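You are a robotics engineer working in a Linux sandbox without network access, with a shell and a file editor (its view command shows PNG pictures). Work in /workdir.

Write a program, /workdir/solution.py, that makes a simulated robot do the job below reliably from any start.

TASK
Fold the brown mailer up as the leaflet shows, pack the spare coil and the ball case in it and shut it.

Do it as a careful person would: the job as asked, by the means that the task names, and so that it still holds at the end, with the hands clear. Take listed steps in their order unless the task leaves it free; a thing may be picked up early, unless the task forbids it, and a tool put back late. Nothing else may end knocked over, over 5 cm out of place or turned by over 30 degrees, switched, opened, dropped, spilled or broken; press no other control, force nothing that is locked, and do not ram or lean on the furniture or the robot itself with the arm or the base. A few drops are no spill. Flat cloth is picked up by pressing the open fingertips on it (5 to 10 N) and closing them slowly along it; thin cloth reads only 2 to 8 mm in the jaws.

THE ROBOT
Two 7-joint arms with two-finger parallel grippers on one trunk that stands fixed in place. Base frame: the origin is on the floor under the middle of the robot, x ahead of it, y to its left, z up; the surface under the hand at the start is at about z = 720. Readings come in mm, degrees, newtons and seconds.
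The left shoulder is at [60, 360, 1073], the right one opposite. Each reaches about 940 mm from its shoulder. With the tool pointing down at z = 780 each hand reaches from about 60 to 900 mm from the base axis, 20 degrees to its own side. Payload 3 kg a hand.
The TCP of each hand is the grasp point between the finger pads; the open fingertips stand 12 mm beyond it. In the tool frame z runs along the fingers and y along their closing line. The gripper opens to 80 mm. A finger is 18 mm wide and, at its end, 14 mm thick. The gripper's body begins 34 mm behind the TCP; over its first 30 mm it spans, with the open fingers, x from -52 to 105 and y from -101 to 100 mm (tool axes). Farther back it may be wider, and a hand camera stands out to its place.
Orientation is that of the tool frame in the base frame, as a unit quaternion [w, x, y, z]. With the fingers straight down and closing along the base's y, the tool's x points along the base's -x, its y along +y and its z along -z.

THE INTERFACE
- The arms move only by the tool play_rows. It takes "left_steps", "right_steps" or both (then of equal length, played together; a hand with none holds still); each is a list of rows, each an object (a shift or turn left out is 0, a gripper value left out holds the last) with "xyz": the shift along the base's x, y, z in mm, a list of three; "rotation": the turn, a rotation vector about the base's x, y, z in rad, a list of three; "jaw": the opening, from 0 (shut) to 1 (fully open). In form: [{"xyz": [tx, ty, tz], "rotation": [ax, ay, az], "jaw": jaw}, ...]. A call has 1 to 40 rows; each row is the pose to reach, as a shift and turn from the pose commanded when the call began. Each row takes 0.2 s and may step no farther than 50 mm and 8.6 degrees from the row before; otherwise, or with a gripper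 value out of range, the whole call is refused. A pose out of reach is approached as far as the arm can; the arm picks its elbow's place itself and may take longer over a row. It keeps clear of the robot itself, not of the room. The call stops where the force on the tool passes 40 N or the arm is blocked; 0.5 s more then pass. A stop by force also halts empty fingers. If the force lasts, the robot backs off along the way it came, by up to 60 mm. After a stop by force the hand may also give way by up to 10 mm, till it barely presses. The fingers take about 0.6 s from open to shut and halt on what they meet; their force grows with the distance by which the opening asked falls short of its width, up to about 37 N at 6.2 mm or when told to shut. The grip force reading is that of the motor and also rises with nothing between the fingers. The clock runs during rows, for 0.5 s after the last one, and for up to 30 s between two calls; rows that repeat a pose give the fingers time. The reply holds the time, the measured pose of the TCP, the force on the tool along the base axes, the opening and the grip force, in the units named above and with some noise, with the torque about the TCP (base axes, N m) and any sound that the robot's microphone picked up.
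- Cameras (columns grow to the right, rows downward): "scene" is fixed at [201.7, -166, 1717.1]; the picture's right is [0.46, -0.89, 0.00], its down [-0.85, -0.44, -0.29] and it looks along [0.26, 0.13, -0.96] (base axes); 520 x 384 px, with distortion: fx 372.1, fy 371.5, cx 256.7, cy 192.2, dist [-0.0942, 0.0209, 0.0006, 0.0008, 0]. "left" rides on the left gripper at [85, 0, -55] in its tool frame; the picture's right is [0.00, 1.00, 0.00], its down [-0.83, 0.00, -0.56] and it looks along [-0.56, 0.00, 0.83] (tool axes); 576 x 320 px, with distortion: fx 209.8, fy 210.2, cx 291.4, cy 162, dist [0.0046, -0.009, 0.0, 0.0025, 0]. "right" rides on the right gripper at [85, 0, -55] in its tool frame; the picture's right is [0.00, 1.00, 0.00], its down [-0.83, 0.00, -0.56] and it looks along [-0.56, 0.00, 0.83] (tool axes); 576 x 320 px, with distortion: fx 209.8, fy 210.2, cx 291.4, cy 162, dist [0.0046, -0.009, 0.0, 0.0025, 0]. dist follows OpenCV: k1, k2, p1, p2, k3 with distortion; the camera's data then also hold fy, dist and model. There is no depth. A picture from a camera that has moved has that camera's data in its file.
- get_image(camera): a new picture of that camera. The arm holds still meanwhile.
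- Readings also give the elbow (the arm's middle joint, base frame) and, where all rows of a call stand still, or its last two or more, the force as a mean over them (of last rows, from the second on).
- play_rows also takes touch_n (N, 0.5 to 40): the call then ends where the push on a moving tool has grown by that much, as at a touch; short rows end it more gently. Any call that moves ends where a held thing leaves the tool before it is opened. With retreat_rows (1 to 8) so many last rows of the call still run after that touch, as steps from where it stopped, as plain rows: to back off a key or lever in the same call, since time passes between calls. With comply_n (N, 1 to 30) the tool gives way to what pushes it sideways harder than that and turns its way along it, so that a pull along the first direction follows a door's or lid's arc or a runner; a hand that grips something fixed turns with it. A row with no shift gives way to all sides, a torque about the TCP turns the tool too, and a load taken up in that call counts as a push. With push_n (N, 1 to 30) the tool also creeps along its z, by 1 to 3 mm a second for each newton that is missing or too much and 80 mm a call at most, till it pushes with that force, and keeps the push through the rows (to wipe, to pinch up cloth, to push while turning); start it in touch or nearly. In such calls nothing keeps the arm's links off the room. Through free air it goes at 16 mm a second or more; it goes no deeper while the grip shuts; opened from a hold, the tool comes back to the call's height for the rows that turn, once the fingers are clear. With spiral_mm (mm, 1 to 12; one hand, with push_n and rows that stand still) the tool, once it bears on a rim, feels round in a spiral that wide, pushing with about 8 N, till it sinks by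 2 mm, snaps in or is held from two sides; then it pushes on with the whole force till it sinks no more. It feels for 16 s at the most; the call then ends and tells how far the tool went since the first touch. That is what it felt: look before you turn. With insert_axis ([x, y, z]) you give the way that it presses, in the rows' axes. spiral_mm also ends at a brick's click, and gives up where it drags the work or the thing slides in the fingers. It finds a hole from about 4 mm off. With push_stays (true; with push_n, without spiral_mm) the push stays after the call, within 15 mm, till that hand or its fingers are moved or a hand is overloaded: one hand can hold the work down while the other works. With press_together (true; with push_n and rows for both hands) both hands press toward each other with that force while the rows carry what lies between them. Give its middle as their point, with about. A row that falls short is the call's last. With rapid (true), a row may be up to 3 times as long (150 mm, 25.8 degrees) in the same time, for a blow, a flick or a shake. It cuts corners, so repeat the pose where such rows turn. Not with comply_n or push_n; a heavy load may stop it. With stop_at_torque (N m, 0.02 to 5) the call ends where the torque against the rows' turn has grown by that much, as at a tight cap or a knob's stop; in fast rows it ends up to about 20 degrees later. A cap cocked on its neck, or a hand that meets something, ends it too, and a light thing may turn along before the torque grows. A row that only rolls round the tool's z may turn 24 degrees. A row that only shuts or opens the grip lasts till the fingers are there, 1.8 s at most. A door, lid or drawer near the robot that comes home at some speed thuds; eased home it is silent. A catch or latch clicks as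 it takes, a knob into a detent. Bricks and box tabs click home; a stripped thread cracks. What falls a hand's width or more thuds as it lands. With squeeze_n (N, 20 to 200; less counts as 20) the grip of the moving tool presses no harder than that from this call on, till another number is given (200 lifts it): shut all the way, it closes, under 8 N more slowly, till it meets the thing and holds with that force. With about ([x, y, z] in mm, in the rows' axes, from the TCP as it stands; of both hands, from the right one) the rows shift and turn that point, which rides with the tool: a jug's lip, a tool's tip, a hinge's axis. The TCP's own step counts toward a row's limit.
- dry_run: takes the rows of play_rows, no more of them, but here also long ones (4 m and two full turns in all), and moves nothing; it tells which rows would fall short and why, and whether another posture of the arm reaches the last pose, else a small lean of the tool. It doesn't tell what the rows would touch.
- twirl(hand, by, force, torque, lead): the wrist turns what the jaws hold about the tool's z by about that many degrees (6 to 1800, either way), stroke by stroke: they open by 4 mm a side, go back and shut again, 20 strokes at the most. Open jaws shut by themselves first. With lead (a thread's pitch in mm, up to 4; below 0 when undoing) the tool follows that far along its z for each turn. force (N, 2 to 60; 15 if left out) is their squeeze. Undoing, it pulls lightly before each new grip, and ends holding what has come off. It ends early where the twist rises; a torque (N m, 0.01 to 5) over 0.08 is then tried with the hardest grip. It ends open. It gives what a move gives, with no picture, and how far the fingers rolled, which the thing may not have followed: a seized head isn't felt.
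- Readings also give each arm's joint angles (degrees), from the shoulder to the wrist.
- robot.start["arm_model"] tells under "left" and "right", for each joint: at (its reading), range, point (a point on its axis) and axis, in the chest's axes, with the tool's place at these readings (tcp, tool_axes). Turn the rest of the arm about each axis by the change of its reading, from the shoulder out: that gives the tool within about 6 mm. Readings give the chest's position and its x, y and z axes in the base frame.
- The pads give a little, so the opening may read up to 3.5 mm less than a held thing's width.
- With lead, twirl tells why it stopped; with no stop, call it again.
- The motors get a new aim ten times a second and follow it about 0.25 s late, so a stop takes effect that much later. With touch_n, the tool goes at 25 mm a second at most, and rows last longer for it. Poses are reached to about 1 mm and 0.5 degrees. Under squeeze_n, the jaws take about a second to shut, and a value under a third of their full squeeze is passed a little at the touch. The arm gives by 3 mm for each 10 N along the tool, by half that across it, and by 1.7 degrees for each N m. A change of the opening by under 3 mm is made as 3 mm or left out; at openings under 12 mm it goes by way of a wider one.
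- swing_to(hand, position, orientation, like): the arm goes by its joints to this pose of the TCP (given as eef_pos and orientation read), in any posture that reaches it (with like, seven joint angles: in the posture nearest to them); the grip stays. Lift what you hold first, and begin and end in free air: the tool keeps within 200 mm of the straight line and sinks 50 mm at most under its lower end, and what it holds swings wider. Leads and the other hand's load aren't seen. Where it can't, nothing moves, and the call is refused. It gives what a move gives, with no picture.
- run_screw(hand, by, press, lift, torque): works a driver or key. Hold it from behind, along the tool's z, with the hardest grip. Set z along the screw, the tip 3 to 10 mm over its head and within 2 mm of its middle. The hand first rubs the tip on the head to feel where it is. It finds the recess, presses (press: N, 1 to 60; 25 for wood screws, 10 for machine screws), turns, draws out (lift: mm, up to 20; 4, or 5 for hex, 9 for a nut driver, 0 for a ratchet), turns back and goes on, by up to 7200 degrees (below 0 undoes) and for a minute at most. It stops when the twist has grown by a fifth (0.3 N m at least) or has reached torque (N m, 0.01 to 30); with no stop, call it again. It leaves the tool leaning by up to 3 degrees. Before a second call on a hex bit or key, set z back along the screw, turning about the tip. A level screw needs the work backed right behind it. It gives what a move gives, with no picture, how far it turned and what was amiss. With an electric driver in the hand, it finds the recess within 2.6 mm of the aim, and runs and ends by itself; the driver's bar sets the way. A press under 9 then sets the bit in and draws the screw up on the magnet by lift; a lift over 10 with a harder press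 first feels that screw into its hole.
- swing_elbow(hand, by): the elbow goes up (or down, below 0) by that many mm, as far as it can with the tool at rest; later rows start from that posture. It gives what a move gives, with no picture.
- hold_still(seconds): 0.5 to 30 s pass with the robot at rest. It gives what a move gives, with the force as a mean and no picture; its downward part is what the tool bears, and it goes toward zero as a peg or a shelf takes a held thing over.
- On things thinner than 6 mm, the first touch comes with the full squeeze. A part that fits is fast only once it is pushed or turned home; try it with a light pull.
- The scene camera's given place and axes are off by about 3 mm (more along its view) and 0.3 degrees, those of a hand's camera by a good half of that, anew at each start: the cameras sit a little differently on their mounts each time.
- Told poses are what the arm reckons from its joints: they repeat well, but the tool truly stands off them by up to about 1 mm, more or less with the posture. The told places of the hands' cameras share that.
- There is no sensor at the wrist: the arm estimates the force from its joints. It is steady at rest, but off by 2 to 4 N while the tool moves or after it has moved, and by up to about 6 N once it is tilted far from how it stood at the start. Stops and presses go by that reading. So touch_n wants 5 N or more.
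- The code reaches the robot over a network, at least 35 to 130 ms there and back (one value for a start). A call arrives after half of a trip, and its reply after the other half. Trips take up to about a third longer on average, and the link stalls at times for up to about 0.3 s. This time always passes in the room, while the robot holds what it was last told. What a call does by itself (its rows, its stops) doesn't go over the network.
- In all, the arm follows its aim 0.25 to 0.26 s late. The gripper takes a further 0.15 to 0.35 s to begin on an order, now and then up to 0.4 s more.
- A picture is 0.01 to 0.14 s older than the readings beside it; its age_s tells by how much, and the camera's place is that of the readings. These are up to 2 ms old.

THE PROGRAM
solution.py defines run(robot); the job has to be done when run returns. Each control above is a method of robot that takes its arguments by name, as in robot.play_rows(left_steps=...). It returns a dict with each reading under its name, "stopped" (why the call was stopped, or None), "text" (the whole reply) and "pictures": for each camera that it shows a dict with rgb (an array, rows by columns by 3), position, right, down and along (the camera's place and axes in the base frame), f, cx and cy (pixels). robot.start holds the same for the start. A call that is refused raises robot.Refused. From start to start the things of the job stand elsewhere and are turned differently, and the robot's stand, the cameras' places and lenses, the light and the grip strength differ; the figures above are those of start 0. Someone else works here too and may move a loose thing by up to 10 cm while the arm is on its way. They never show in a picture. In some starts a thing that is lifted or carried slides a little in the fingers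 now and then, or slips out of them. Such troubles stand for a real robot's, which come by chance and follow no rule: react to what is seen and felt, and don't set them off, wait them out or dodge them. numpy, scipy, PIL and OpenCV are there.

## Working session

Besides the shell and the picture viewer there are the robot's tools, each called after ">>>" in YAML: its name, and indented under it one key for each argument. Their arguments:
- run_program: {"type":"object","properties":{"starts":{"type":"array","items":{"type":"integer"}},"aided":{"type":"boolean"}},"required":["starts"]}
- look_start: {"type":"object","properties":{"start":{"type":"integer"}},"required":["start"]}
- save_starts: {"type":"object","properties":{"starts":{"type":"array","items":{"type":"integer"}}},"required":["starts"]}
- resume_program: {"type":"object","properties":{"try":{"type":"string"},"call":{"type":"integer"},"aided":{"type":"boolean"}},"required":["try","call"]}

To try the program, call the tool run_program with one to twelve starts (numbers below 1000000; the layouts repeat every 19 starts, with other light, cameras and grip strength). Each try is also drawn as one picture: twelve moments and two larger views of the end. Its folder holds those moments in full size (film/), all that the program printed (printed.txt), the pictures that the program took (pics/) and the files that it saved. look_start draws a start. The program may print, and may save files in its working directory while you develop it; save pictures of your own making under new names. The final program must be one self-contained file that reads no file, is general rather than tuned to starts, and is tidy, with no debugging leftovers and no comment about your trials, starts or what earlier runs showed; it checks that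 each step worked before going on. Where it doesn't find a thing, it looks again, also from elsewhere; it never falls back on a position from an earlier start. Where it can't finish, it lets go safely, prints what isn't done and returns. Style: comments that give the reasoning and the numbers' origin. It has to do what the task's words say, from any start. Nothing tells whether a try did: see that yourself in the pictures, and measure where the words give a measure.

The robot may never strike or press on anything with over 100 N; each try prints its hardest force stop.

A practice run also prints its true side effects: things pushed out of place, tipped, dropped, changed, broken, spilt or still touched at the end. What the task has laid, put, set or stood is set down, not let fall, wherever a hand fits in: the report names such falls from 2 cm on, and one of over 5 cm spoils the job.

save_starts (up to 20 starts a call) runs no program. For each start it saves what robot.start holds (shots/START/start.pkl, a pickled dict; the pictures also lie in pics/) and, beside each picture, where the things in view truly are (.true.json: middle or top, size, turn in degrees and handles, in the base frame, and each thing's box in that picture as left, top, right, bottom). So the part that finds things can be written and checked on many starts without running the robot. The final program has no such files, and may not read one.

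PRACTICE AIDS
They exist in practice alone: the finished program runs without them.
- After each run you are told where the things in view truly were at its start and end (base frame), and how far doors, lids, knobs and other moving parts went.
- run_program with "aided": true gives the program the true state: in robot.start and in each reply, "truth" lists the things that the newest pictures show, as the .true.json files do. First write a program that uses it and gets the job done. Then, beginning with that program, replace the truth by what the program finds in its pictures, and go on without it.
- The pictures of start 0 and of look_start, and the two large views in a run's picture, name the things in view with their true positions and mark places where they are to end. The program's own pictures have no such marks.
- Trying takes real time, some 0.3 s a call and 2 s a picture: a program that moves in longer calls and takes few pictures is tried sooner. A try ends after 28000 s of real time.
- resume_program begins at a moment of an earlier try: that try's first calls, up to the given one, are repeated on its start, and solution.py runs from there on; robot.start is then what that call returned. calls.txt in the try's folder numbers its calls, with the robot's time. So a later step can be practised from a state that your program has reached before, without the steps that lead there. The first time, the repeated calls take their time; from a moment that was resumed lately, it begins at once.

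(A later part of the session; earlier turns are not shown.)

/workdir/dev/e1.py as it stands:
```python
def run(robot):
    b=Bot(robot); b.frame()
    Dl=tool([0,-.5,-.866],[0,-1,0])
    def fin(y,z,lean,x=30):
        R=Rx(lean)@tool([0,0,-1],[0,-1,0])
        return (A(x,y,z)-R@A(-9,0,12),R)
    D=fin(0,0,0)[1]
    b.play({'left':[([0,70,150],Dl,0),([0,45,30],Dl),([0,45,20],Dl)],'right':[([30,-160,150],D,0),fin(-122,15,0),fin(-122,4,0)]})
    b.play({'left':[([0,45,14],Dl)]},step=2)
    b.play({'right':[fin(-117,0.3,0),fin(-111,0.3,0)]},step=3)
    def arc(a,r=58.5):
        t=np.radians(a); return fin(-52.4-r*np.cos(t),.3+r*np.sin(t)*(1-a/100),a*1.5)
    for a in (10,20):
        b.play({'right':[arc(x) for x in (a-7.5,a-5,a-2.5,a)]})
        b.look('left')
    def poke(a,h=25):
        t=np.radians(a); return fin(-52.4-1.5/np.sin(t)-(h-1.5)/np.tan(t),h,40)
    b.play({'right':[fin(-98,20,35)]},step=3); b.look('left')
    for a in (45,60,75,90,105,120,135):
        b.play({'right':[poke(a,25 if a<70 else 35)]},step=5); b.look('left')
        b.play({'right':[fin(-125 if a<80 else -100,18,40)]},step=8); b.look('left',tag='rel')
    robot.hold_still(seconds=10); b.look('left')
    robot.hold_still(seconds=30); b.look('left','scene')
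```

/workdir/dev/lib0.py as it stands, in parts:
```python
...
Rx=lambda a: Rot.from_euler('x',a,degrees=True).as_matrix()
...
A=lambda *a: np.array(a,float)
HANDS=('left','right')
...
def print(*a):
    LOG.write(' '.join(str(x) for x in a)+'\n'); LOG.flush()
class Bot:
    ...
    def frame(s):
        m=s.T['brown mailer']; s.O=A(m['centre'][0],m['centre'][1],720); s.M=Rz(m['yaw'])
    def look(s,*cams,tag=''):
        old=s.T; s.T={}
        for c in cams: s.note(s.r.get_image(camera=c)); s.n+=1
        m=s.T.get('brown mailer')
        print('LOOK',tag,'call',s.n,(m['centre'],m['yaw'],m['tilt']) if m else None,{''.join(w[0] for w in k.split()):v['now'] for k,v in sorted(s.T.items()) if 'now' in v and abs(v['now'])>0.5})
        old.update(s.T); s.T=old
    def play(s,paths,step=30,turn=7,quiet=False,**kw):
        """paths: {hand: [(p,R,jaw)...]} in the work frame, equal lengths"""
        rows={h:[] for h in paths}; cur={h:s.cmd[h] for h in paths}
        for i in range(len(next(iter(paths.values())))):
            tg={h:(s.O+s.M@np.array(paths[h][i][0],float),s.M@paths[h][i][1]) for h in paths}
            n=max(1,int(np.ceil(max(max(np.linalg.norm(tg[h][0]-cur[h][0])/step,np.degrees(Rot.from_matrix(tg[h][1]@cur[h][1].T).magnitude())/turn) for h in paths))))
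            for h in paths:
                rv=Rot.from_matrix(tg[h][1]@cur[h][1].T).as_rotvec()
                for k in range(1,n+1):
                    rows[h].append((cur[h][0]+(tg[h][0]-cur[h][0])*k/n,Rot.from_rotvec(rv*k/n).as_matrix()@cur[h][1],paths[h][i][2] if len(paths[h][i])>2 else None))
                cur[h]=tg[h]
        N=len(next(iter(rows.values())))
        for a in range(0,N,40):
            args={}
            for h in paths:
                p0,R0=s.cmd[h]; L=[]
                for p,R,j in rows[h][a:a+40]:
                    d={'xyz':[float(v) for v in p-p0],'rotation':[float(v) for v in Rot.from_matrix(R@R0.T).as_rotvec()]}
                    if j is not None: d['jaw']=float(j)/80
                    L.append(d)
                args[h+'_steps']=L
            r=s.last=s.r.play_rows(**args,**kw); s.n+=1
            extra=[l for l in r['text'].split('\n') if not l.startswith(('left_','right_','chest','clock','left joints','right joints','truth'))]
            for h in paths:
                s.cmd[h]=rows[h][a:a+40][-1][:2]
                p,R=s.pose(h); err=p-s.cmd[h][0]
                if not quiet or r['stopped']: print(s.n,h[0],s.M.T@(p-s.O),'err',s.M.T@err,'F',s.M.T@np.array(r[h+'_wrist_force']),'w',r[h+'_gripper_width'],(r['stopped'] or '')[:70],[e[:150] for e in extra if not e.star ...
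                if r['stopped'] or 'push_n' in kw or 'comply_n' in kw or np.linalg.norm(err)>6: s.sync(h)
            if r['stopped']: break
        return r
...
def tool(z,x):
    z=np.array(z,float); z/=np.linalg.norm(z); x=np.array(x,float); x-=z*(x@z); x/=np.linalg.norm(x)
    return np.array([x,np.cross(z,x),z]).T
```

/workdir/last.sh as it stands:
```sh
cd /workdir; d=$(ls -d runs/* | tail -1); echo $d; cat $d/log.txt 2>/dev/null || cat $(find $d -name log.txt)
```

View /workdir/a.png

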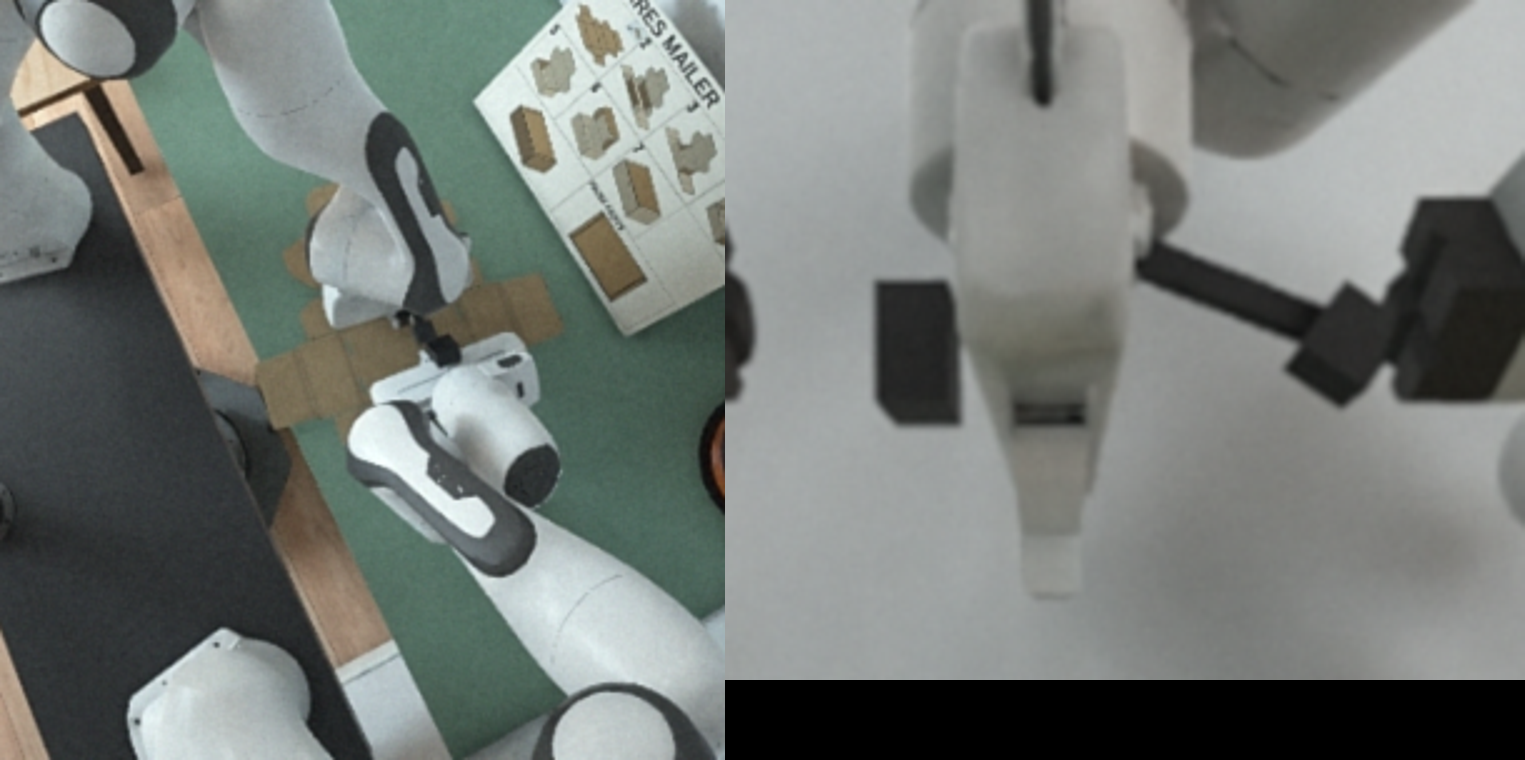

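```bash
cd /workdir; cat > dev/top.py <<'E'
import pickle, numpy as np, cv2, sys
def project(c,P):
    d=P-c['position']; z=d@c['along']; x=(d@c['right'])/z; y=(d@c['down'])/z
    k1,k2,p1,p2,k3=c['dist']; r2=x*x+y*y; g=1+k1*r2+k2*r2*r2+k3*r2**3
    u=c['f']*(x*g+2*p1*x*y+p2*(r2+2*x*x))+c['cx']; v=c['fy']*(y*g+p1*(r2+2*y*y)+2*p2*x*y)+c['cy']
    bad=(z<=0)|(r2>3.2)
    return np.where(bad,-9,u),np.where(bad,-9,v)
if __name__=='__main__':
    xs=np.arange(1250,50,-4.); ys=np.arange(900,-800,-4.)
    X,Y=np.meshgrid(xs,ys,indexing='ij'); P=np.stack([X,Y,X*0+720],-1)
    ims=[]
    for i in range(19):
        d=pickle.load(open(f'shots/{i}/start.pkl','rb')); c=d['scene'] if 'scene' in d else d['pictures']['scene']
        u,v=project(c,P); im=cv2.remap(c['rgb'],u.astype('f4'),v.astype('f4'),cv2.INTER_LINEAR)
        for x in range(200,1250,200): cv2.line(im,(0,int((1250-x)/4)),(len(ys),int((1250-x)/4)),(255,255,0),1); cv2.putText(im,str(x),(0,int((1250-x)/4)),0,.4,(255,0,0))
        for y in range(-600,900,300): cv2.line(im,(int((900-y)/4),0),(int((900-y)/4),len(xs)),(255,255,0),1); cv2.putText(im,str(y),(int((900-y)/4),10),0,.4,(255,0,0))
        cv2.putText(im,str(i),(5,30),0,.8,(0,255,255),2); ims.append(im)
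        print(i,c['position'],d['left_eef_pos'],d['right_eef_pos'],d['right_elbow'],d['chest position'])
    ims.append(ims[0]*0)
    cv2.imwrite('a.png',np.vstack([np.hstack(ims[r*4:r*4+4]) for r in range(5)])[...,::-1])
E
python3 dev/top.py
```

```text
0 [ 201.7 -166.  1717.1] [570.8, 139.4, 1017.5] [531.5, -393.2, 1036.9] [84.0, -362.1, 1398.9] [0.2, -0.1, 1072.9]
1 [ 116.7  761.7 1310.4] [458.9, 289.6, 1048.7] [651.5, -157.9, 972.0] [232.9, -308.1, 1345.1] [-0.1, -0.1, 1073.0]
2 [ 357.8  740.7 1389.6] [542.5, 187.6, 975.2] [525.4, -250.9, 1006.7] [101.0, -345.9, 1397.2] [0.0, 0.1, 1073.1]
3 [ 205.7  722.9 1325.8] [630.6, 192.4, 960.7] [616.1, -301.8, 1037.2] [163.0, -350.2, 1383.1] [0.1, -0.1, 1073.0]
4 [ 238.3   53.5 1700.3] [597.3, 260.4, 1025.7] [550.3, -136.9, 1025.7] [141.9, -322.9, 1387.0] [0.2, 0.0, 1073.1]
5 [ 244.9 -151.3 1728.6] [574.0, 219.3, 963.2] [585.1, -301.0, 1038.3] [134.2, -351.0, 1391.0] [-0.1, -0.0, 1073.2]
6 [  -9.  1319.8 1710. ] [550.4, 331.3, 974.5] [662.6, -168.0, 953.5] [246.1, -309.1, 1336.0] [0.1, -0.2, 1072.9]
7 [ 132.3  618.3 1792.1] [557.0, 188.7, 973.9] [511.3, -193.8, 1020.5] [95.1, -342.0, 1397.2] [0.1, -0.1, 1073.1]
8 [ 330.8  -29.4 1719.4] [614.2, 257.4, 1005.4] [601.2, -236.3, 1053.3] [153.2, -339.9, 1384.8] [0.1, 0.0, 1073.0]
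9 [ 174.8  652.2 1385. ] [587.2, 375.6, 1029.8] [502.9, -105.4, 1046.1] [107.9, -330.0, 1394.9] [-0.0, 0.0, 1073.0]
10 [ 320.4  120.  1713.6] [578.7, 205.9, 999.3] [544.1, -254.2, 989.5] [125.0, -344.1, 1393.0] [-0.0, 0.1, 1072.9]
11 [ 222.1   11.7 1684. ] [628.0, 227.6, 1008.6] [501.0, -300.7, 984.9] [82.0, -352.1, 1399.1] [0.0, 0.0, 1073.2]
12 [ 228.6  -60.  1700.4] [486.5, 224.6, 984.0] [541.1, -185.3, 1013.5] [126.0, -334.9, 1391.6] [-0.0, 0.1, 1072.9]
13 [ 349.9  687.9 1507.2] [445.1, 272.7, 1037.0] [510.3, -111.3, 1029.3] [117.1, -326.9, 1393.2] [-0.1, 0.0, 1073.0]
14 [ 404.6 -285.9 1707.6] [473.2, 239.3, 981.9] [495.9, -221.0, 1015.8] [75.8, -347.2, 1398.9] [-0.0, 0.1, 1072.9]
15 [ 270.9  184.6 1659.4] [547.4, 373.8, 955.1] [531.2, -114.5, 1055.6] [124.0, -326.1, 1391.0] [0.0, -0.1, 1073.0]
16 [ 317.5  783.8 1675.5] [444.6, 740.8, 1032.2] [501.0, -203.6, 1057.8] [68.1, -349.0, 1398.8] [0.0, 0.1, 1073.0]
17 [ 283.3  882.8 1159.7] [499.6, 268.6, 963.0] [480.3, -70.2, 1045.5] [105.1, -325.9, 1394.9] [0.2, 0.0, 1073.1]
18 [ 340.2   93.7 1787.3] [588.0, 362.6, 1060.9] [529.0, -186.6, 964.8] [139.1, -330.9, 1388.2] [0.1, -0.1, 1072.9]
```

View /workdir/a.png

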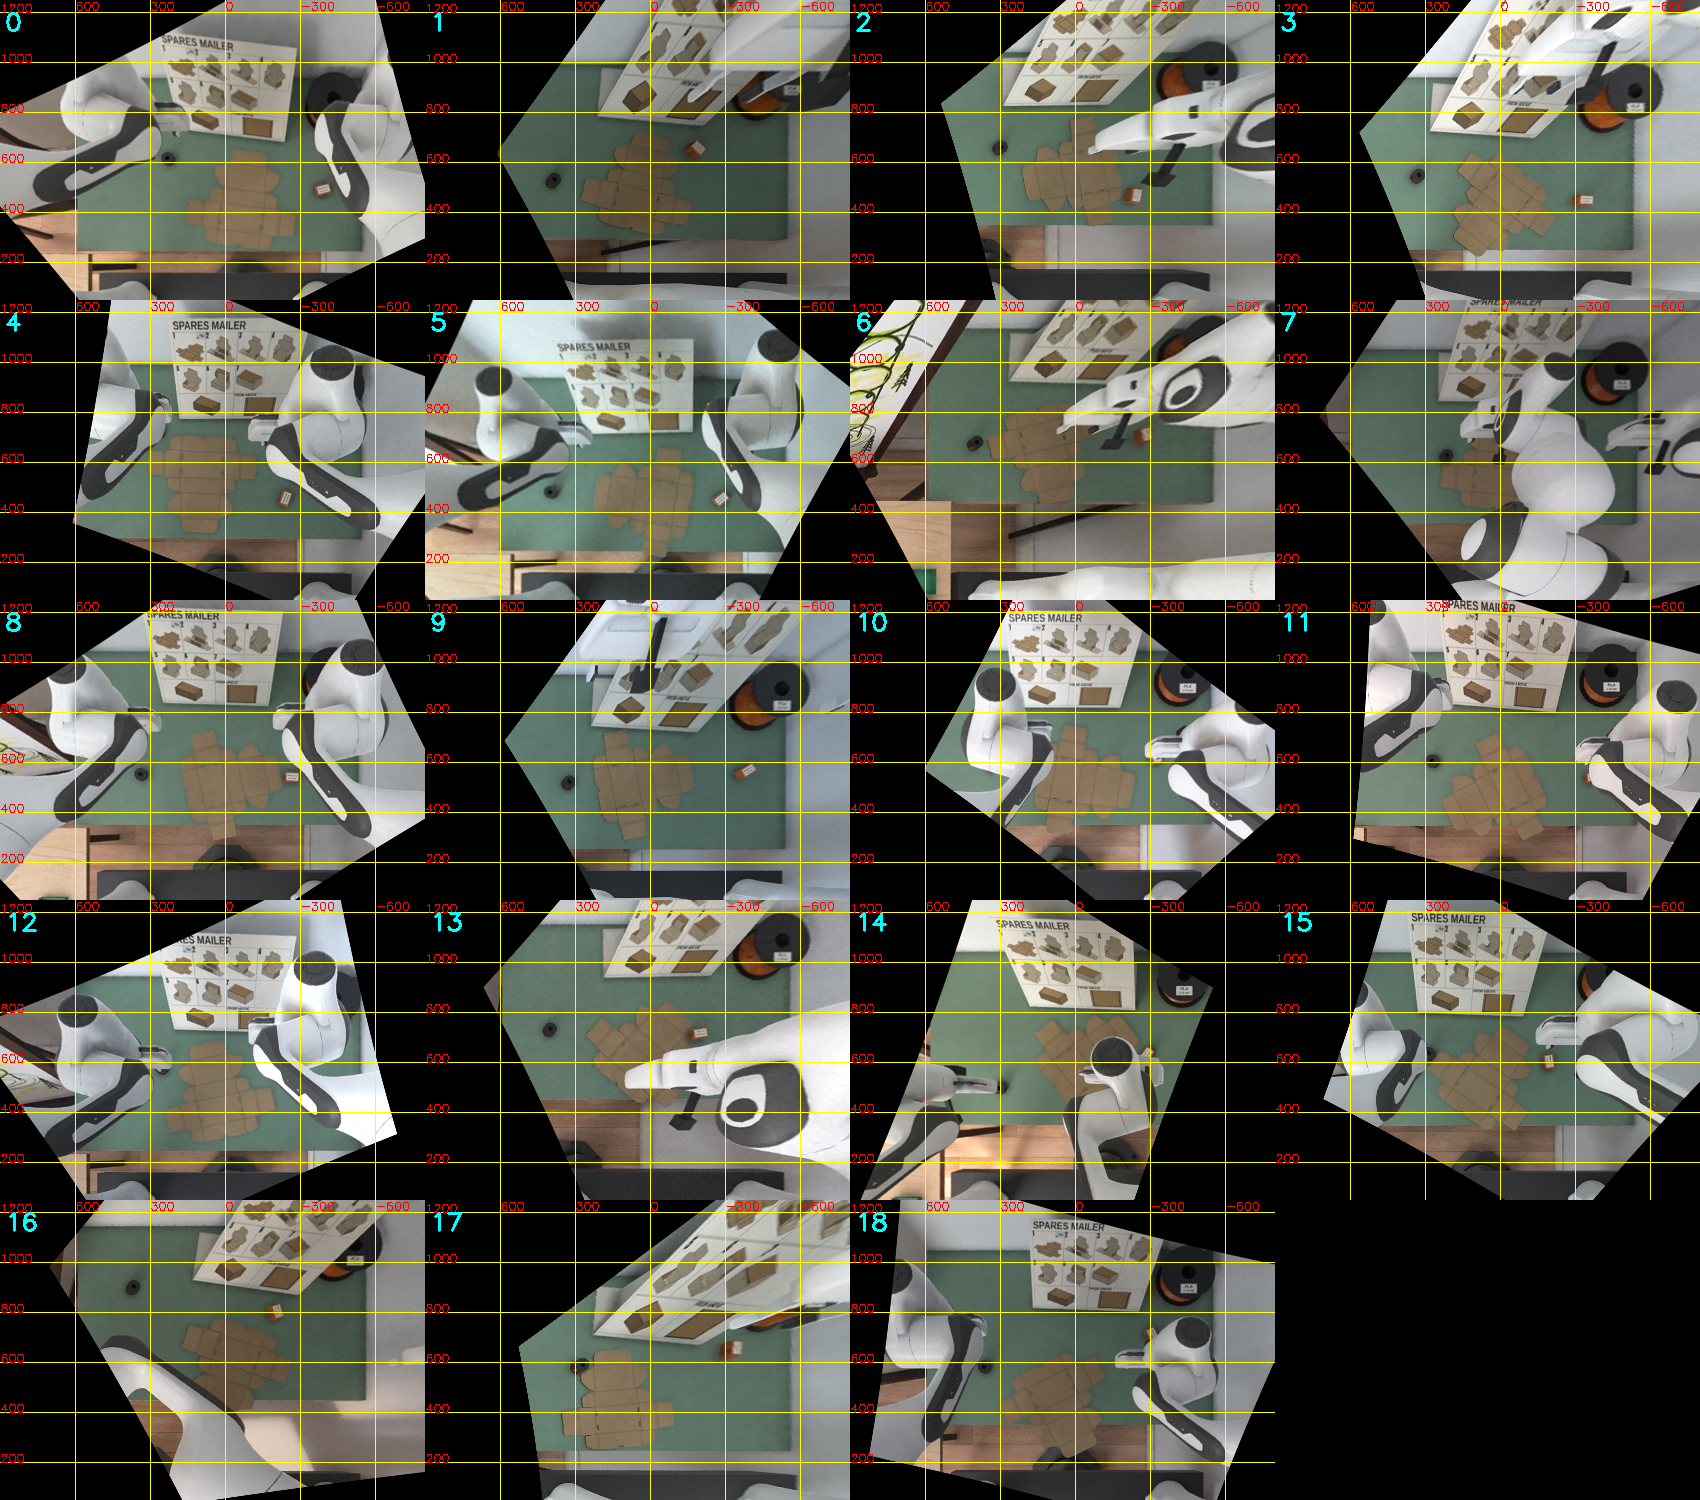

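```bash
cd /workdir; python3 - <<'E'
s=open('dev/lib0.py').read()
s=s.replace("'w',r[h+'_gripper_width'],","'w',r[h+'_gripper_width'],'E',np.array(r[h+'_elbow']).astype(int),")
open('dev/lib0.py','w').write(s)
s=open('dev/e1.py').read()
s=s.replace("R=Rx(lean)@tool([0,0,-1],[0,-1,0])","R=Rx(lean)@tool([0,0,-1],[0,1,0])").replace("A(-9,0,12)","A(9,0,12)")
s=s.replace("[0,70,150]","[-30,70,150]").replace("[0,45,","[-30,45,").replace("a*1.5","a*1.2").replace("h,40)","h,30)").replace("18,40)","18,30)").replace("20,35)","20,30)")
s=s.replace("([30,-160,150],D,0)","([30,-200,150],D,0)")
open('dev/e1.py','w').write(s)
E
cat dev/lib0.py dev/e1.py > solution.py
```

```text
(no output)
```

>>> run_program:
  starts: [5]
  aided: true

```text
start 5: the program ran to its end; ended at 82 s after 42 calls; force stops 0; side effects: none; picture: runs/009_start5/film.png
truly, at the start (base frame, mm): brown mailer middle [447.0, -53.0, 721.0], turned -8.0 degrees; spare coil middle [482.0, 386.0, 729.0], turned -85.0 degrees; brown mailer inside top [447.0, -49.0, 723.0], turned -8.0 degrees; ball case middle [458.0, -287.0, 729.0], turned 129.0 degrees; brown mailer tuck flap middle [482.0, 187.0, 721.0], turned to -0.0 degrees (shut 90.0, open 0.0); brown mailer right lid wing middle [569.0, 96.0, 721.0], turned to 0.0 degrees (shut 90.0, open 0.0); brown mailer lid middle [471.0, 110.0, 721.0], turned to -0.0 degrees (shut 90.0, open 0.0); brown mailer right back ear middle [566.0, 12.0, 721.0], turned to 0.0 degrees (shut 90.0, open 0.0); brown mailer back wall middle [459.0, 29.0, 721.0], turned to -0.0 degrees (shut 90.0, open 0.0); brown mailer left lid wing middle [373.0, 124.0, 721.0], turned to 0.0 degrees (shut 90.0, open 0.0); leaflet middle [820.0, 39.0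, 853.0], turned -89.0 degrees; brown mailer right front ear middle [542.0, -149.0, 721.0], turned to -0.0 degrees (shut 90.0, open 0.0); brown mailer left back ear middle [352.0, 44.0, 721.0], turned to 0.0 degrees (shut 90.0, open 0.0); brown mailer right outer wall middle [565.0, -70.0, 721.0], turned to -0.0 degrees (shut 90.0, open 0.0); brown mailer right wall top middle [598.0, -75.0, 721.0], turned to 0.0 degrees (shut 90.0, open 0.0); filament spool middle [820.0, -415.0, 752.0], turned -90.0 degrees
truly, at the end (base frame, mm): brown mailer middle [450.0, -46.0, 722.0], turned -6.0 degrees; brown mailer inside top [451.0, -42.0, 723.0], turned -6.0 degrees; brown mailer front wall middle [442.0, -128.0, 722.0], turned to 0.1 degrees (shut 90.0, open 0.0); brown mailer back wall middle [459.0, 37.0, 722.0], turned to 0.0 degrees (shut 90.0, open 0.0); brown mailer left back ear middle [352.0, 47.0, 722.0], turned to 0.1 degrees (shut 90.0, open 0.0); brown mailer right front ear middle [549.0, -138.0, 722.0], turned to 0.0 degrees (shut 90.0, open 0.0); brown mailer left outer wall middle [332.0, -33.0, 722.0], turned to 0.2 degrees (shut 90.0, open 0.0); brown mailer left wall top middle [298.0, -30.0, 722.0], turned to -0.0 degrees (shut 90.0, open 0.0); brown mailer left front ear middle [334.0, -115.0, 722.0], turned to -0.0 degrees (shut 90.0, open 0.0); brown mailer right outer wall middle [569.0, -58.0, 722.0], turned to 0.3 degrees (shut 90.0, open 0.0); brown mailer right back ear middle [566.0, 24.0, 722.0], turned to 0.2 degrees (shut 90.0, open 0.0); brown mailer left inner wall middle [265.0, -26.0, 722.0], turned to -0.0 degrees (shut 90.0, open 0.0); brown mailer right wall top middle [602.0, -62.0, 722.0], turned to -0.0 degrees (shut 90.0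, open 0.0); brown mailer right lid wing middle [566.0, 108.0, 722.0], turned to 0.0 degrees (shut 90.0, open 0.0); brown mailer right inner wall middle [635.0, -65.0, 722.0], turned to -0.0 degrees (shut 90.0, open 0.0); brown mailer tuck flap middle [476.0, 195.0, 722.0], turned to 0.0 degrees (shut 90.0, open 0.0)
truly, parts that move: brown mailer tuck flap turns from 90 (shut) to 0 (open) degrees: -0 at the start, -0 to -0 on the way, 0 at the end; brown mailer right lid wing turns from 90 (shut) to 0 (open) degrees: 0 at the start, 0 to 0 on the way, 0 at the end; brown mailer lid turns from 90 (shut) to 0 (open) degrees: -0 at the start, -0 to -0 on the way, -0 at the end; brown mailer right back ear turns from 90 (shut) to 0 (open) degrees: 0 at the start, 0 to 0.2 on the way, 0.2 at the end; brown mailer back wall turns from 90 (shut) to 0 (open) degrees: -0 at the start, -0 to 3.3 on the way, 0 at the end; brown mailer left lid wing turns from 90 (shut) to 0 (open) degrees: 0 at the start, 0 to 0.1 on the way, 0.1 at the end; brown mailer right front ear turns from 90 (shut) to 0 (open) degrees: -0 at the start, -0 to -0 on the way, 0 at the end; brown mailer left back ear turns from 90 (shut) to 0 (open) degrees: 0 at the start, 0 to 0.1 on the way, 0.1 at the end
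```

```bash
cd /workdir; ./last.sh | cut -c1-200
```

```text
runs/009_start5
1 l [-30.4  44.7  19.9] err [-0.4 -0.3 -0.1] F [-1.7  1.3  2.7] w 0.0 E [ 281  242 1282]  
1 r [  30.  -130.5   16.1] err [-0.   0.5  0.1] F [0.8 0.6 1.4] w 0.0 E [ 255 -257 1314]  
2 l [-30.6  44.6  17.2] err [-0.6 -0.4  3.2] F [-2.8  0.8  9.9] w 0.0 E [ 282  241 1280]  
3 r [  30.1 -121.7   12.7] err [ 0.1 -1.7  0.4] F [ 0.7 -6.4  3. ] w 0.0 E [ 247 -234 1309]  
4 r [  30.6 -122.7   20. ] err [ 0.6 -1.4  0.7] F [ 1.  -4.1 -0.6] w 0.0 E [ 277 -307 1310]  
LOOK  call 5 ([448.0, -51.0, 723.0], -8.0, 2) {'bw': 1.9, 'fw': 2.7}
6 r [  31.6 -122.5   24.6] err [ 1.6 -2.   1. ] F [ 2.2 -7.6 -0.3] w 0.0 E [ 303 -406 1284]  
LOOK  call 7 ([449.0, -49.0, 725.0], -7.0, 3) {'bw': 3.3, 'fw': 4.8}
8 r [  31.2 -103.9   27.7] err [1.2 7.9 1.8] F [ 1.2  0.4 -2.2] w 0.0 E [ 312 -435 1265] stopped in row 3 (right hand): the arm was blocked (forearm on somethi ['the right forearm leant on something, 
LOOK  call 9 ([450.0, -46.0, 721.0], -6.0, 0) {}
10 r [ 30.3 -92.1  31.5] err [ 0.3 -0.3  0.6] F [ 1.4  0.8 -0.4] w 0.0 E [ 313 -437 1263]  
LOOK  call 11 ([450.0, -46.0, 721.0], -6.0, 0) {}
12 r [  29.8 -102.3   29.7] err [-0.2 36.5  5.8] F [0.2 1.2 0.7] w 0.0 E [ 312 -445 1262] stopped in row 3 (right hand): the arm was blocked (forearm on somethi ['the right forearm leant on something,
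LOOK rel call 13 ([450.0, -46.0, 721.0], -6.0, 0) {}
14 r [ 30.4 -81.9  30.1] err [ 0.4 -0.4 -0.8] F [ 1.3 -0.2  0.8] w 0.0 E [ 317 -429 1260]  ['the right forearm leant on something, up to 7 N']
LOOK  call 15 ([450.0, -46.0, 721.0], -6.0, 0) {}
16 r [  30.2 -102.1   27.7] err [ 0.2 36.7  3.8] F [ 1.6  1.1 -0.2] w 0.0 E [ 313 -445 1260] stopped in row 5 (right hand): the arm was blocked (forearm on somethi ['the right forearm leant on somethi
LOOK rel call 17 ([450.0, -46.0, 721.0], -6.0, 0) {}
18 r [ 30.3 -76.9  41.2] err [ 0.3 -0.2  0.3] F [ 1.2  1.1 -1. ] w 0.0 E [ 312 -423 1270]  ['the right forearm leant on something, up to 5 N']
LOOK  call 19 ([450.0, -46.0, 721.0], -6.0, 0) {}
20 r [  30.3 -104.3   33.7] err [ 0.3 34.5  9.8] F [ 1.2  1.1 -0.1] w 0.0 E [ 309 -444 1267] stopped in row 6 (right hand): the arm was blocked (forearm on somethi ['the right forearm leant on somethi
LOOK rel call 21 ([450.0, -46.0, 721.0], -6.0, 0) {}
22 r [ 30.2 -67.6  40.6] err [ 0.2  0.1 -0.3] F [ 0.5  0.3 -1.6] w 0.0 E [ 314 -416 1269]  
LOOK  call 23 ([450.0, -46.0, 721.0], -6.0, 0) {}
24 r [ 26.4 -91.2  27.9] err [-3.6 22.6  4. ] F [ 1.8 -0.3 -1.7] w 0.0 E [ 317 -437 1259] stopped in row 7 (right hand): the arm was blocked (forearm on somethi ['the right forearm leant on something,
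LOOK rel call 25 ([450.0, -46.0, 721.0], -6.0, 0) {}
26 r [ 30.2 -58.9  40.9] err [ 0.2 -0.1  0. ] F [ 1.  -0.4 -1.3] w 0.0 E [ 316 -409 1268]  ['hardest press of base, trunk or arm so far: 57 N']
LOOK  call 27 ([450.0, -46.0, 721.0], -6.0, 0) {}
28 r [  29.5 -101.9   27.4] err [-0.5 11.9  3.5] F [ 0.7  0.9 -1.3] w 0.0 E [ 314 -444 1259] stopped in row 8 (right hand): the arm was blocked (forearm on somethi ['the right forearm leant on somethi
LOOK rel call 29 ([450.0, -46.0, 721.0], -6.0, 0) {}
30 r [ 30.1 -49.4  40.7] err [ 0.1 -0.8 -0.2] F [ 2.3  1.1 -1.1] w 0.0 E [ 319 -402 1266]  ['hardest press of base, trunk or arm so far: 57 N']
LOOK  call 31 ([450.0, -46.0, 721.0], -6.0, 0) {}
32 r [  29.7 -102.5   27.1] err [-0.3 11.3  3.2] F [1.1 0.1 0.3] w 0.0 E [ 314 -445 1259] stopped in row 9 (right hand): the arm was blocked (forearm on somethi ['the right forearm leant on something,
LOOK rel call 33 ([450.0, -46.0, 722.0], -6.0, 0) {}
34 r [  30.1 -102.3   27.4] err [  0.1 -67.5 -13.5] F [-0.4 -0.4 -0.3] w 0.0 E [ 314 -445 1260] stopped in row 1 (right hand): the arm was blocked (forearm on somethi ['the right forearm leant on some
LOOK  call 35 ([450.0, -46.0, 722.0], -6.0, 0) {}
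36 r [ 25.  -90.7  26.7] err [-5.  23.1  2.8] F [ 2.   0.3 -2.3] w 0.0 E [ 318 -438 1257] stopped in row 2 (right hand): the arm was blocked (forearm on somethi ['the right forearm leant on something,
LOOK rel call 37 ([450.0, -46.0, 722.0], -6.0, 0) {}
LOOK  call 38 ([450.0, -46.0, 722.0], -6.0, 0) {}
LOOK  call 40 ([450.0, -46.0, 722.0], -6.0, 0) {}
```

```bash
cd /workdir; python3 - <<'E'
s=open('dev/lib0.py').read()
s=s.replace("r=s.last=s.r.play_rows(**args,**kw); s.n+=1","prev=s.last; r=s.last=s.r.play_rows(**args,**kw); s.n+=1\n            s.rec.append((args,kw,{h:s.cmd[h] for h in HANDS},{h:prev[h+'_joint angles'] for h in HANDS},{h:r[h+'_joint angles'] for h in HANDS},r['stopped'])); import pickle; pickle.dump(s.rec,open('rec.pkl','wb'))")
s=s.replace("s.n=0","s.n=0; s.rec=[]").replace("e.startswith('stop')","e.startswith(('stop','hardest'))")
open('dev/lib0.py','w').write(s)
E
cat > dev/e1.py <<'E'
def run(robot):
    b=Bot(robot); b.frame()
    Dl=tool([0,-.34,-.94],[0,-1,0])
    def fin(y,z,lean,x=30):
        R=Rx(lean)@tool([0,0,-1],[0,1,0])
        return (A(x,y,z)-R@A(9,0,12),R)
    D=fin(0,0,0)[1]
    b.play({'right':[([-30,70,150],Dl,0),([-30,30,30],Dl),([-30,30,20],Dl)],'left':[([30,-200,150],D,0),fin(-122,15,0),fin(-122,4,0)]})
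    b.play({'right':[([-30,30,11],Dl)]},step=2)
    b.play({'left':[fin(-117,0.3,0),fin(-111,0.3,0)]},step=3)
    def arc(a,r=58.5):
        t=np.radians(a); return fin(-52.4-r*np.cos(t),.3+r*np.sin(t)*(1-a/100),a*1.2)
    for a in (10,20):
        b.play({'left':[arc(x) for x in (a-7.5,a-5,a-2.5,a)]})
        b.look('right')
    def poke(a,h=25):
        t=np.radians(a); return fin(-52.4-1.5/np.sin(t)-(h-1.5)/np.tan(t),h,40)
    b.play({'left':[fin(-98,20,35)]},step=3); b.look('right')
    for a in (45,60,75,90,105,120,135):
        b.play({'left':[poke(a,25 if a<70 else 35)]},step=5); b.look('right')
        b.play({'left':[fin(-125 if a<80 else -100,18,40)]},step=8); b.look('right',tag='rel')
    robot.hold_still(seconds=10); b.look('right')
    robot.hold_still(seconds=30); b.look('right','scene')
E
cat dev/lib0.py dev/e1.py > solution.py
```

```text
(no output)
```

>>> run_program:
  starts: [9]
  aided: true

```text
start 9: the program ran to its end; ended at 93 s after 42 calls; force stops 0; side effects: spares is still touched; picture: runs/010_start9/film.png
truly, at the start (base frame, mm): brown mailer middle [504.0, 99.0, 721.0], turned -169.0 degrees; spare coil middle [509.0, 328.0, 729.0], turned -87.0 degrees; brown mailer inside top [505.0, 95.0, 723.0], turned -169.0 degrees; ball case middle [554.0, -368.0, 729.0], turned -57.0 degrees; brown mailer lid middle [536.0, -62.0, 721.0], turned to -0.0 degrees (shut 90.0, open 0.0); brown mailer tuck flap middle [551.0, -138.0, 721.0], turned to -0.0 degrees (shut 90.0, open 0.0); brown mailer right lid wing middle [438.0, -81.0, 721.0], turned to 0.0 degrees (shut 90.0, open 0.0); brown mailer back wall middle [520.0, 18.0, 721.0], turned to -0.0 degrees (shut 90.0, open 0.0); brown mailer right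 back ear middle [414.0, -2.0, 721.0], turned to 0.0 degrees (shut 90.0, open 0.0); brown mailer left front ear middle [595.0, 200.0, 721.0], turned to -0.0 degrees (shut 90.0, open 0.0); brown mailer left lid wing middle [633.0, -43.0, 721.0], turned to 0.0 degrees (shut 90.0, open 0.0); brown mailer left back ear middle [626.0, 40.0, 721.0], turned to 0.0 degrees (shut 90.0, open 0.0); brown mailer front wall middle [488.0, 180.0, 721.0], turned to 0.0 degrees (shut 90.0, open 0.0); brown mailer right outer wall middle [388.0, 76.0, 721.0], turned to -0.0 degrees (shut 90.0, open 0.0); brown mailer right wall top middle [354.0, 70.0, 721.0], turned to 0.0 degrees (shut 90.0, open 0.0); brown mailer left outer wall middle [621.0, 122.0, 721.0], turned to -0.0 degrees (shut 90.0, open 0.0)
truly, at the end (base frame, mm): brown mailer middle [505.0, 98.0, 721.0], turned -168.0 degrees; spare coil middle [509.0, 328.0, 729.0], turned -87.0 degrees; brown mailer inside top [506.0, 95.0, 723.0], turned -168.0 degrees; ball case middle [554.0, -368.0, 729.0], turned -57.0 degrees; brown mailer front wall middle [488.0, 179.0, 722.0], turned to 1.0 degrees (shut 90.0, open 0.0); brown mailer back wall middle [523.0, 17.0, 721.0], turned to 0.0 degrees (shut 90.0, open 0.0); brown mailer right front ear middle [383.0, 156.0, 722.0], turned to -0.0 degrees (shut 90.0, open 0.0); brown mailer left back ear middle [628.0, 41.0, 722.0], turned to 0.0 degrees (shut 90.0, open 0.0); brown mailer left outer wall middle [622.0, 123.0, 721.0], turned to 0.0 degrees (shut 90.0, open 0.0); brown mailer left wall top middle [655.0, 130.0, 722.0], turned to -0.0 degrees (shut 90.0, open 0.0); brown mailer left front ear middle [594.0, 201.0, 722.0], turned to 0.0 degrees (shut 90.0, open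 0.0); brown mailer lid middle [540.0, -62.0, 722.0], turned to -0.0 degrees (shut 90.0, open 0.0); brown mailer right back ear middle [417.0, -4.0, 722.0], turned to 0.0 degrees (shut 90.0, open 0.0); brown mailer right outer wall middle [389.0, 73.0, 722.0], turned to 0.0 degrees (shut 90.0, open 0.0); brown mailer left lid wing middle [637.0, -42.0, 721.0], turned to 0.0 degrees (shut 90.0, open 0.0); brown mailer left inner wall middle [687.0, 137.0, 722.0], turned to -0.0 degrees (shut 90.0, open 0.0)
truly, parts that move: brown mailer lid turns from 90 (shut) to 0 (open) degrees: -0 at the start, -0 to -0 on the way, -0 at the end; brown mailer tuck flap turns from 90 (shut) to 0 (open) degrees: -0 at the start, -0 to -0 on the way, -0 at the end; brown mailer right lid wing turns from 90 (shut) to 0 (open) degrees: 0 at the start, 0 to 0 on the way, 0 at the end; brown mailer back wall turns from 90 (shut) to 0 (open) degrees: -0 at the start, -0 to -0 on the way, 0 at the end; brown mailer right back ear turns from 90 (shut) to 0 (open) degrees: 0 at the start, 0 to 0 on the way, 0 at the end; brown mailer left front ear turns from 90 (shut) to 0 (open) degrees: -0 at the start, -0 to -0 on the way, 0 at the end; brown mailer left lid wing turns from 90 (shut) to 0 (open) degrees: 0 at the start, 0 to 0 on the way, 0 at the end; brown mailer left back ear turns from 90 (shut) to 0 (open) degrees: 0 at the start, 0 to 0 on the way, 0 at the end
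```

```bash
cd /workdir; ./last.sh | cut -c1-200
```

```text
runs/010_start9
1 r [-29.7  29.8  20.1] err [ 0.3 -0.2  0.1] F [ 0.4 -1.5  0.5] w 0.0 E [ 292 -196 1234]  
1 l [  30.7 -131.1   15.7] err [ 0.7 -0.1 -0.3] F [ 1.4 -0.6  0.6] w 0.0 E [ 258  276 1318]  
2 r [-29.7  29.9  17.3] err [ 0.3 -0.1  6.3] F [ 4.8  0.8 13.6] w 0.0 E [ 292 -196 1232]  
3 l [  30.6 -122.1   12.7] err [ 0.6 -2.1  0.4] F [-0.8 -4.1  0.1] w 0.0 E [ 253  255 1315]  
4 l [  30.4 -121.6   19.1] err [ 0.4 -0.3 -0.2] F [-0.   0.4 -0.6] w 0.0 E [ 281  338 1312]  
LOOK  call 5 ([505.0, 98.0, 721.0], -168.0, 0) {'fw': 1.1}
6 l [  30.9 -120.4   24. ] err [0.9 0.1 0.4] F [ 0.3 -0.5 -0.8] w 0.0 E [ 296  442 1284]  
LOOK  call 7 ([505.0, 98.0, 721.0], -168.0, 0) {'fw': 1.1}
8 l [  30.1 -112.6   24.7] err [ 0.1 -0.4  0. ] F [ 0.5 -1.5  1.5] w 0.0 E [ 293  520 1235]  
LOOK  call 9 ([505.0, 98.0, 721.0], -168.0, 0) {'fw': 1.1}
10 l [ 30.4 -92.8  28.4] err [ 0.4 -0.2 -0. ] F [-0.7 -1.4  0.1] w 0.0 E [ 293  543 1208]  
LOOK  call 11 ([505.0, 98.0, 721.0], -168.0, 0) {'fw': 1.1}
12 l [  31.  -139.5   21.8] err [1.  0.1 0.4] F [ 0.6 -0.7  0.4] w 0.0 E [ 267  570 1213]  
LOOK rel call 13 ([505.0, 98.0, 721.0], -168.0, 0) {'fw': 1.0}
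14 l [ 30.1 -82.2  28.4] err [ 0.1  0.1 -0. ] F [ 1.9 -2.8  0.5] w 0.0 E [ 301  537 1205]  
LOOK  call 15 ([505.0, 98.0, 721.0], -168.0, 0) {'fw': 1.0}
16 l [  30.3 -139.9   21.4] err [ 0.3 -0.3 -0. ] F [0.3 0.8 0.6] w 0.0 E [ 267  569 1212]  
LOOK rel call 17 ([505.0, 98.0, 721.0], -168.0, 0) {'fw': 1.0}
18 l [ 30.  -77.7  38.1] err [ 0.  -0.1 -0.3] F [ 1.  -2.1  1. ] w 0.0 E [ 298  533 1214]  
LOOK  call 19 ([505.0, 98.0, 721.0], -168.0, 0) {'fw': 1.0}
20 l [  30.4 -139.7   21.4] err [ 0.4 -0.1 -0. ] F [ 0.4 -0.7  1.1] w 0.0 E [ 267  570 1212]  
LOOK rel call 21 ([505.0, 98.0, 721.0], -168.0, 0) {'fw': 1.0}
22 l [ 30.4 -68.9  38.7] err [ 0.4 -0.4  0.3] F [-0.6 -3.  -0.4] w 0.0 E [ 304  526 1211]  
LOOK  call 23 ([505.0, 98.0, 721.0], -168.0, 0) {'fw': 1.0}
24 l [  30.4 -115.    20.9] err [ 0.4 -0.4 -0.5] F [ 0.6  0.1 -0.1] w 0.0 E [ 284  556 1205]  
LOOK rel call 25 ([505.0, 98.0, 721.0], -168.0, 0) {'fw': 1.0}
26 l [ 30.9 -59.9  38.6] err [ 0.9 -0.3  0.2] F [-0.5 -2.   1.3] w 0.0 E [ 309  521 1210]  
LOOK  call 27 ([505.0, 98.0, 721.0], -168.0, 0) {'fw': 1.0}
28 l [  30.3 -114.6   21.5] err [0.3 0.  0.1] F [ 0.1 -0.4  0.9] w 0.0 E [ 284  557 1206]  
LOOK rel call 29 ([505.0, 98.0, 721.0], -168.0, 0) {'fw': 1.0}
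30 l [ 30.1 -49.6  38.3] err [ 0.1 -0.2 -0.1] F [ 1.2 -1.9 -1.6] w 0.0 E [ 315  513 1207]  
LOOK  call 31 ([505.0, 98.0, 721.0], -168.0, 0) {'fw': 1.0}
32 l [  30.6 -114.6   21.8] err [ 0.6 -0.   0.4] F [-0.2  0.2  1.1] w 0.0 E [ 283  557 1206]  
LOOK rel call 33 ([505.0, 98.0, 721.0], -168.0, 0) {'fw': 1.0}
34 l [ 30.2 -35.6  38.3] err [ 0.2  0.  -0.1] F [ 0.6 -1.8  0.5] w 0.0 E [ 322  504 1205]  
LOOK  call 35 ([505.0, 98.0, 721.0], -168.0, 0) {'fw': 1.0}
36 l [  30.4 -114.5   21.5] err [0.4 0.1 0.1] F [ 1.5 -0.3  0.8] w 0.0 E [ 284  556 1205]  
LOOK rel call 37 ([505.0, 98.0, 721.0], -168.0, 0) {'fw': 1.0}
LOOK  call 38 ([505.0, 98.0, 721.0], -168.0, 0) {'fw': 1.0}
LOOK  call 40 ([505.0, 98.0, 721.0], -168.0, 0) {'fw': 1.0}
```

```bash
cd /workdir; python3 - <<'E'
s=open('dev/lib0.py').read()
s=s.replace("print('LOOK',tag,'call',s.n,","print('  LOOK',tag,s.n,")
open('dev/lib0.py','w').write(s)
E
cat > dev/e1.py <<'E'
def run(robot):
    b=Bot(robot); b.frame()
    Dl=tool([0,-.34,-.94],[0,-1,0])
    def fin(y,z,lean,x=30):
        R=Rx(lean)@tool([0,0,-1],[0,1,0])
        return (A(x,y,z)-R@A(9,0,12),R)
    D=fin(0,0,0)[1]
    b.play({'right':[([-30,70,150],Dl,0),([-30,30,30],Dl),([-30,30,20],Dl)],'left':[([30,-200,150],D,0),fin(-122,15,0),fin(-122,4,0)]},quiet=True)
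    b.play({'right':[([-30,30,9],Dl)]},step=2)
    b.play({'left':[fin(-117,-0.3,0),fin(-109,-0.3,0)]},step=3)
    def arc(a,r=56.5):
        t=np.radians(a); return fin(-52.4-r*np.cos(t),-.3+r*np.sin(t),0)
    b.play({'left':[arc(x) for x in (5,10,17,24,31,38,45)]})
    b.look('right')
    b.play({'left':[fin(-125,30,0),fin(-125,2,0)]},quiet=True)
    b.look('right',tag='rel')
    def poke(a,h=25):
        t=np.radians(a); return fin(-52.4-1.5/np.sin(t)-(h-1.5)/np.tan(t),h,30)
    b.play({'left':[fin(-125,7,20),fin(-110,7,20),fin(-100,18,30)]},step=5); b.look('right')
    for a in (45,60,75,90,105,120,135):
        b.play({'left':[poke(a,25 if a<70 else 35)]},step=5); b.look('right')
        b.play({'left':[fin(-125 if a<80 else -100,14,30)]},step=8,quiet=True); b.look('right',tag='rel')
    robot.hold_still(seconds=10); b.look('right')
    robot.hold_still(seconds=30); b.look('right','scene')
E
cat dev/lib0.py dev/e1.py > solution.py
```

```text
(no output)
```

>>> run_program:
  starts: [9]
  aided: true

```text
start 9: the program ran to its end; ended at 93 s after 42 calls; force stops 1, the hardest at 40 N; side effects: spares is still touched; picture: runs/011_start9/film.png
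truly, at the start (base frame, mm): brown mailer middle [504.0, 99.0, 721.0], turned -169.0 degrees; spare coil middle [509.0, 328.0, 729.0], turned -87.0 degrees; brown mailer inside top [505.0, 95.0, 723.0], turned -169.0 degrees; ball case middle [554.0, -368.0, 729.0], turned -57.0 degrees; brown mailer lid middle [536.0, -62.0, 721.0], turned to -0.0 degrees (shut 90.0, open 0.0); brown mailer tuck flap middle [551.0, -138.0, 721.0], turned to -0.0 degrees (shut 90.0, open 0.0); brown mailer right lid wing middle [438.0, -81.0, 721.0], turned to 0.0 degrees (shut 90.0, open 0.0); brown mailer back wall middle [520.0, 18.0, 721.0], turned to -0.0 degrees (shut 90.0, open 0.0); brown mailer right back ear middle [414.0, -2.0, 721.0], turned to 0.0 degrees (shut 90.0, open 0.0); brown mailer left front ear middle [595.0, 200.0, 721.0], turned to -0.0 degrees (shut 90.0, open 0.0); brown mailer left lid wing middle [633.0, -43.0, 721.0], turned to 0.0 degrees (shut 90.0, open 0.0); brown mailer left back ear middle [626.0, 40.0, 721.0], turned to 0.0 degrees (shut 90.0, open 0.0); brown mailer front wall middle [488.0, 180.0, 721.0], turned to 0.0 degrees (shut 90.0, open 0.0); brown mailer right outer wall middle [388.0, 76.0, 721.0], turned to -0.0 degrees (shut 90.0, open 0.0); brown mailer right wall top middle [354.0, 70.0, 721.0], turned to 0.0 degrees (shut 90.0, open 0.0); brown mailer left outer wall middle [621.0, 122.0, 721.0], turned to -0.0 degrees (shut 90.0, open 0.0)
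truly, at the end (base frame, mm): brown mailer middle [511.0, 85.0, 721.0], turned -165.0 degrees; spare coil middle [509.0, 328.0, 729.0], turned -87.0 degrees; brown mailer inside top [512.0, 81.0, 723.0], turned -165.0 degrees; brown mailer front wall middle [490.0, 164.0, 726.0], turned to 7.7 degrees (shut 90.0, open 0.0); brown mailer back wall middle [532.0, 4.0, 721.0], turned to -0.0 degrees (shut 90.0, open 0.0); brown mailer left outer wall middle [626.0, 115.0, 722.0], turned to 0.0 degrees (shut 90.0, open 0.0); brown mailer right front ear middle [386.0, 136.0, 725.0], turned to -0.0 degrees (shut 90.0, open 0.0); brown mailer left back ear middle [636.0, 33.0, 722.0], turned to 0.1 degrees (shut 90.0, open 0.0); brown mailer left wall top middle [659.0, 123.0, 722.0], turned to 0.0 degrees (shut 90.0, open 0.0); brown mailer left front ear middle [595.0, 190.0, 725.0], turned to 0.0 degrees (shut 90.0, open 0.0); brown mailer right outer wall middle [396.0, 54.0, 722.0], turned to 0.0 degrees (shut 90.0, open 0.0); brown mailer lid middle [553.0, -75.0, 721.0], turned to 0.0 degrees (shut 90.0, open 0.0); brown mailer right back ear middle [427.0, -22.0, 722.0], turned to 0.0 degrees (shut 90.0, open 0.0); brown mailer left inner wall middle [691.0, 132.0, 722.0], turned to -0.0 degrees (shut 90.0, open 0.0); brown mailer left lid wing middle [649.0, -50.0, 722.0], turned to 0.0 degrees (shut 90.0, open 0.0); brown mailer tuck flap middle [572.0, -150.0, 721.0], turned to -0.0 degrees (shut 90.0, open 0.0)
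truly, parts that move: brown mailer lid turns from 90 (shut) to 0 (open) degrees: -0 at the start, -0 to -0 on the way, 0 at the end; brown mailer tuck flap turns from 90 (shut) to 0 (open) degrees: -0 at the start, -0 to -0 on the way, -0 at the end; brown mailer right lid wing turns from 90 (shut) to 0 (open) degrees: 0 at the start, 0 to 0 on the way, 0 at the end; brown mailer back wall turns from 90 (shut) to 0 (open) degrees: -0 at the start, -0 to 0.2 on the way, -0 at the end; brown mailer right back ear turns from 90 (shut) to 0 (open) degrees: 0 at the start, 0 to 0 on the way, 0 at the end; brown mailer left front ear turns from 90 (shut) to 0 (open) degrees: -0 at the start, -0 to -0 on the way, 0 at the end; brown mailer left lid wing turns from 90 (shut) to 0 (open) degrees: 0 at the start, 0 to 0 on the way, 0 at the end; brown mailer left back ear turns from 90 (shut) to 0 (open) degrees: 0 at the start, 0 to 0.1 on the way, 0.1 at the end
```

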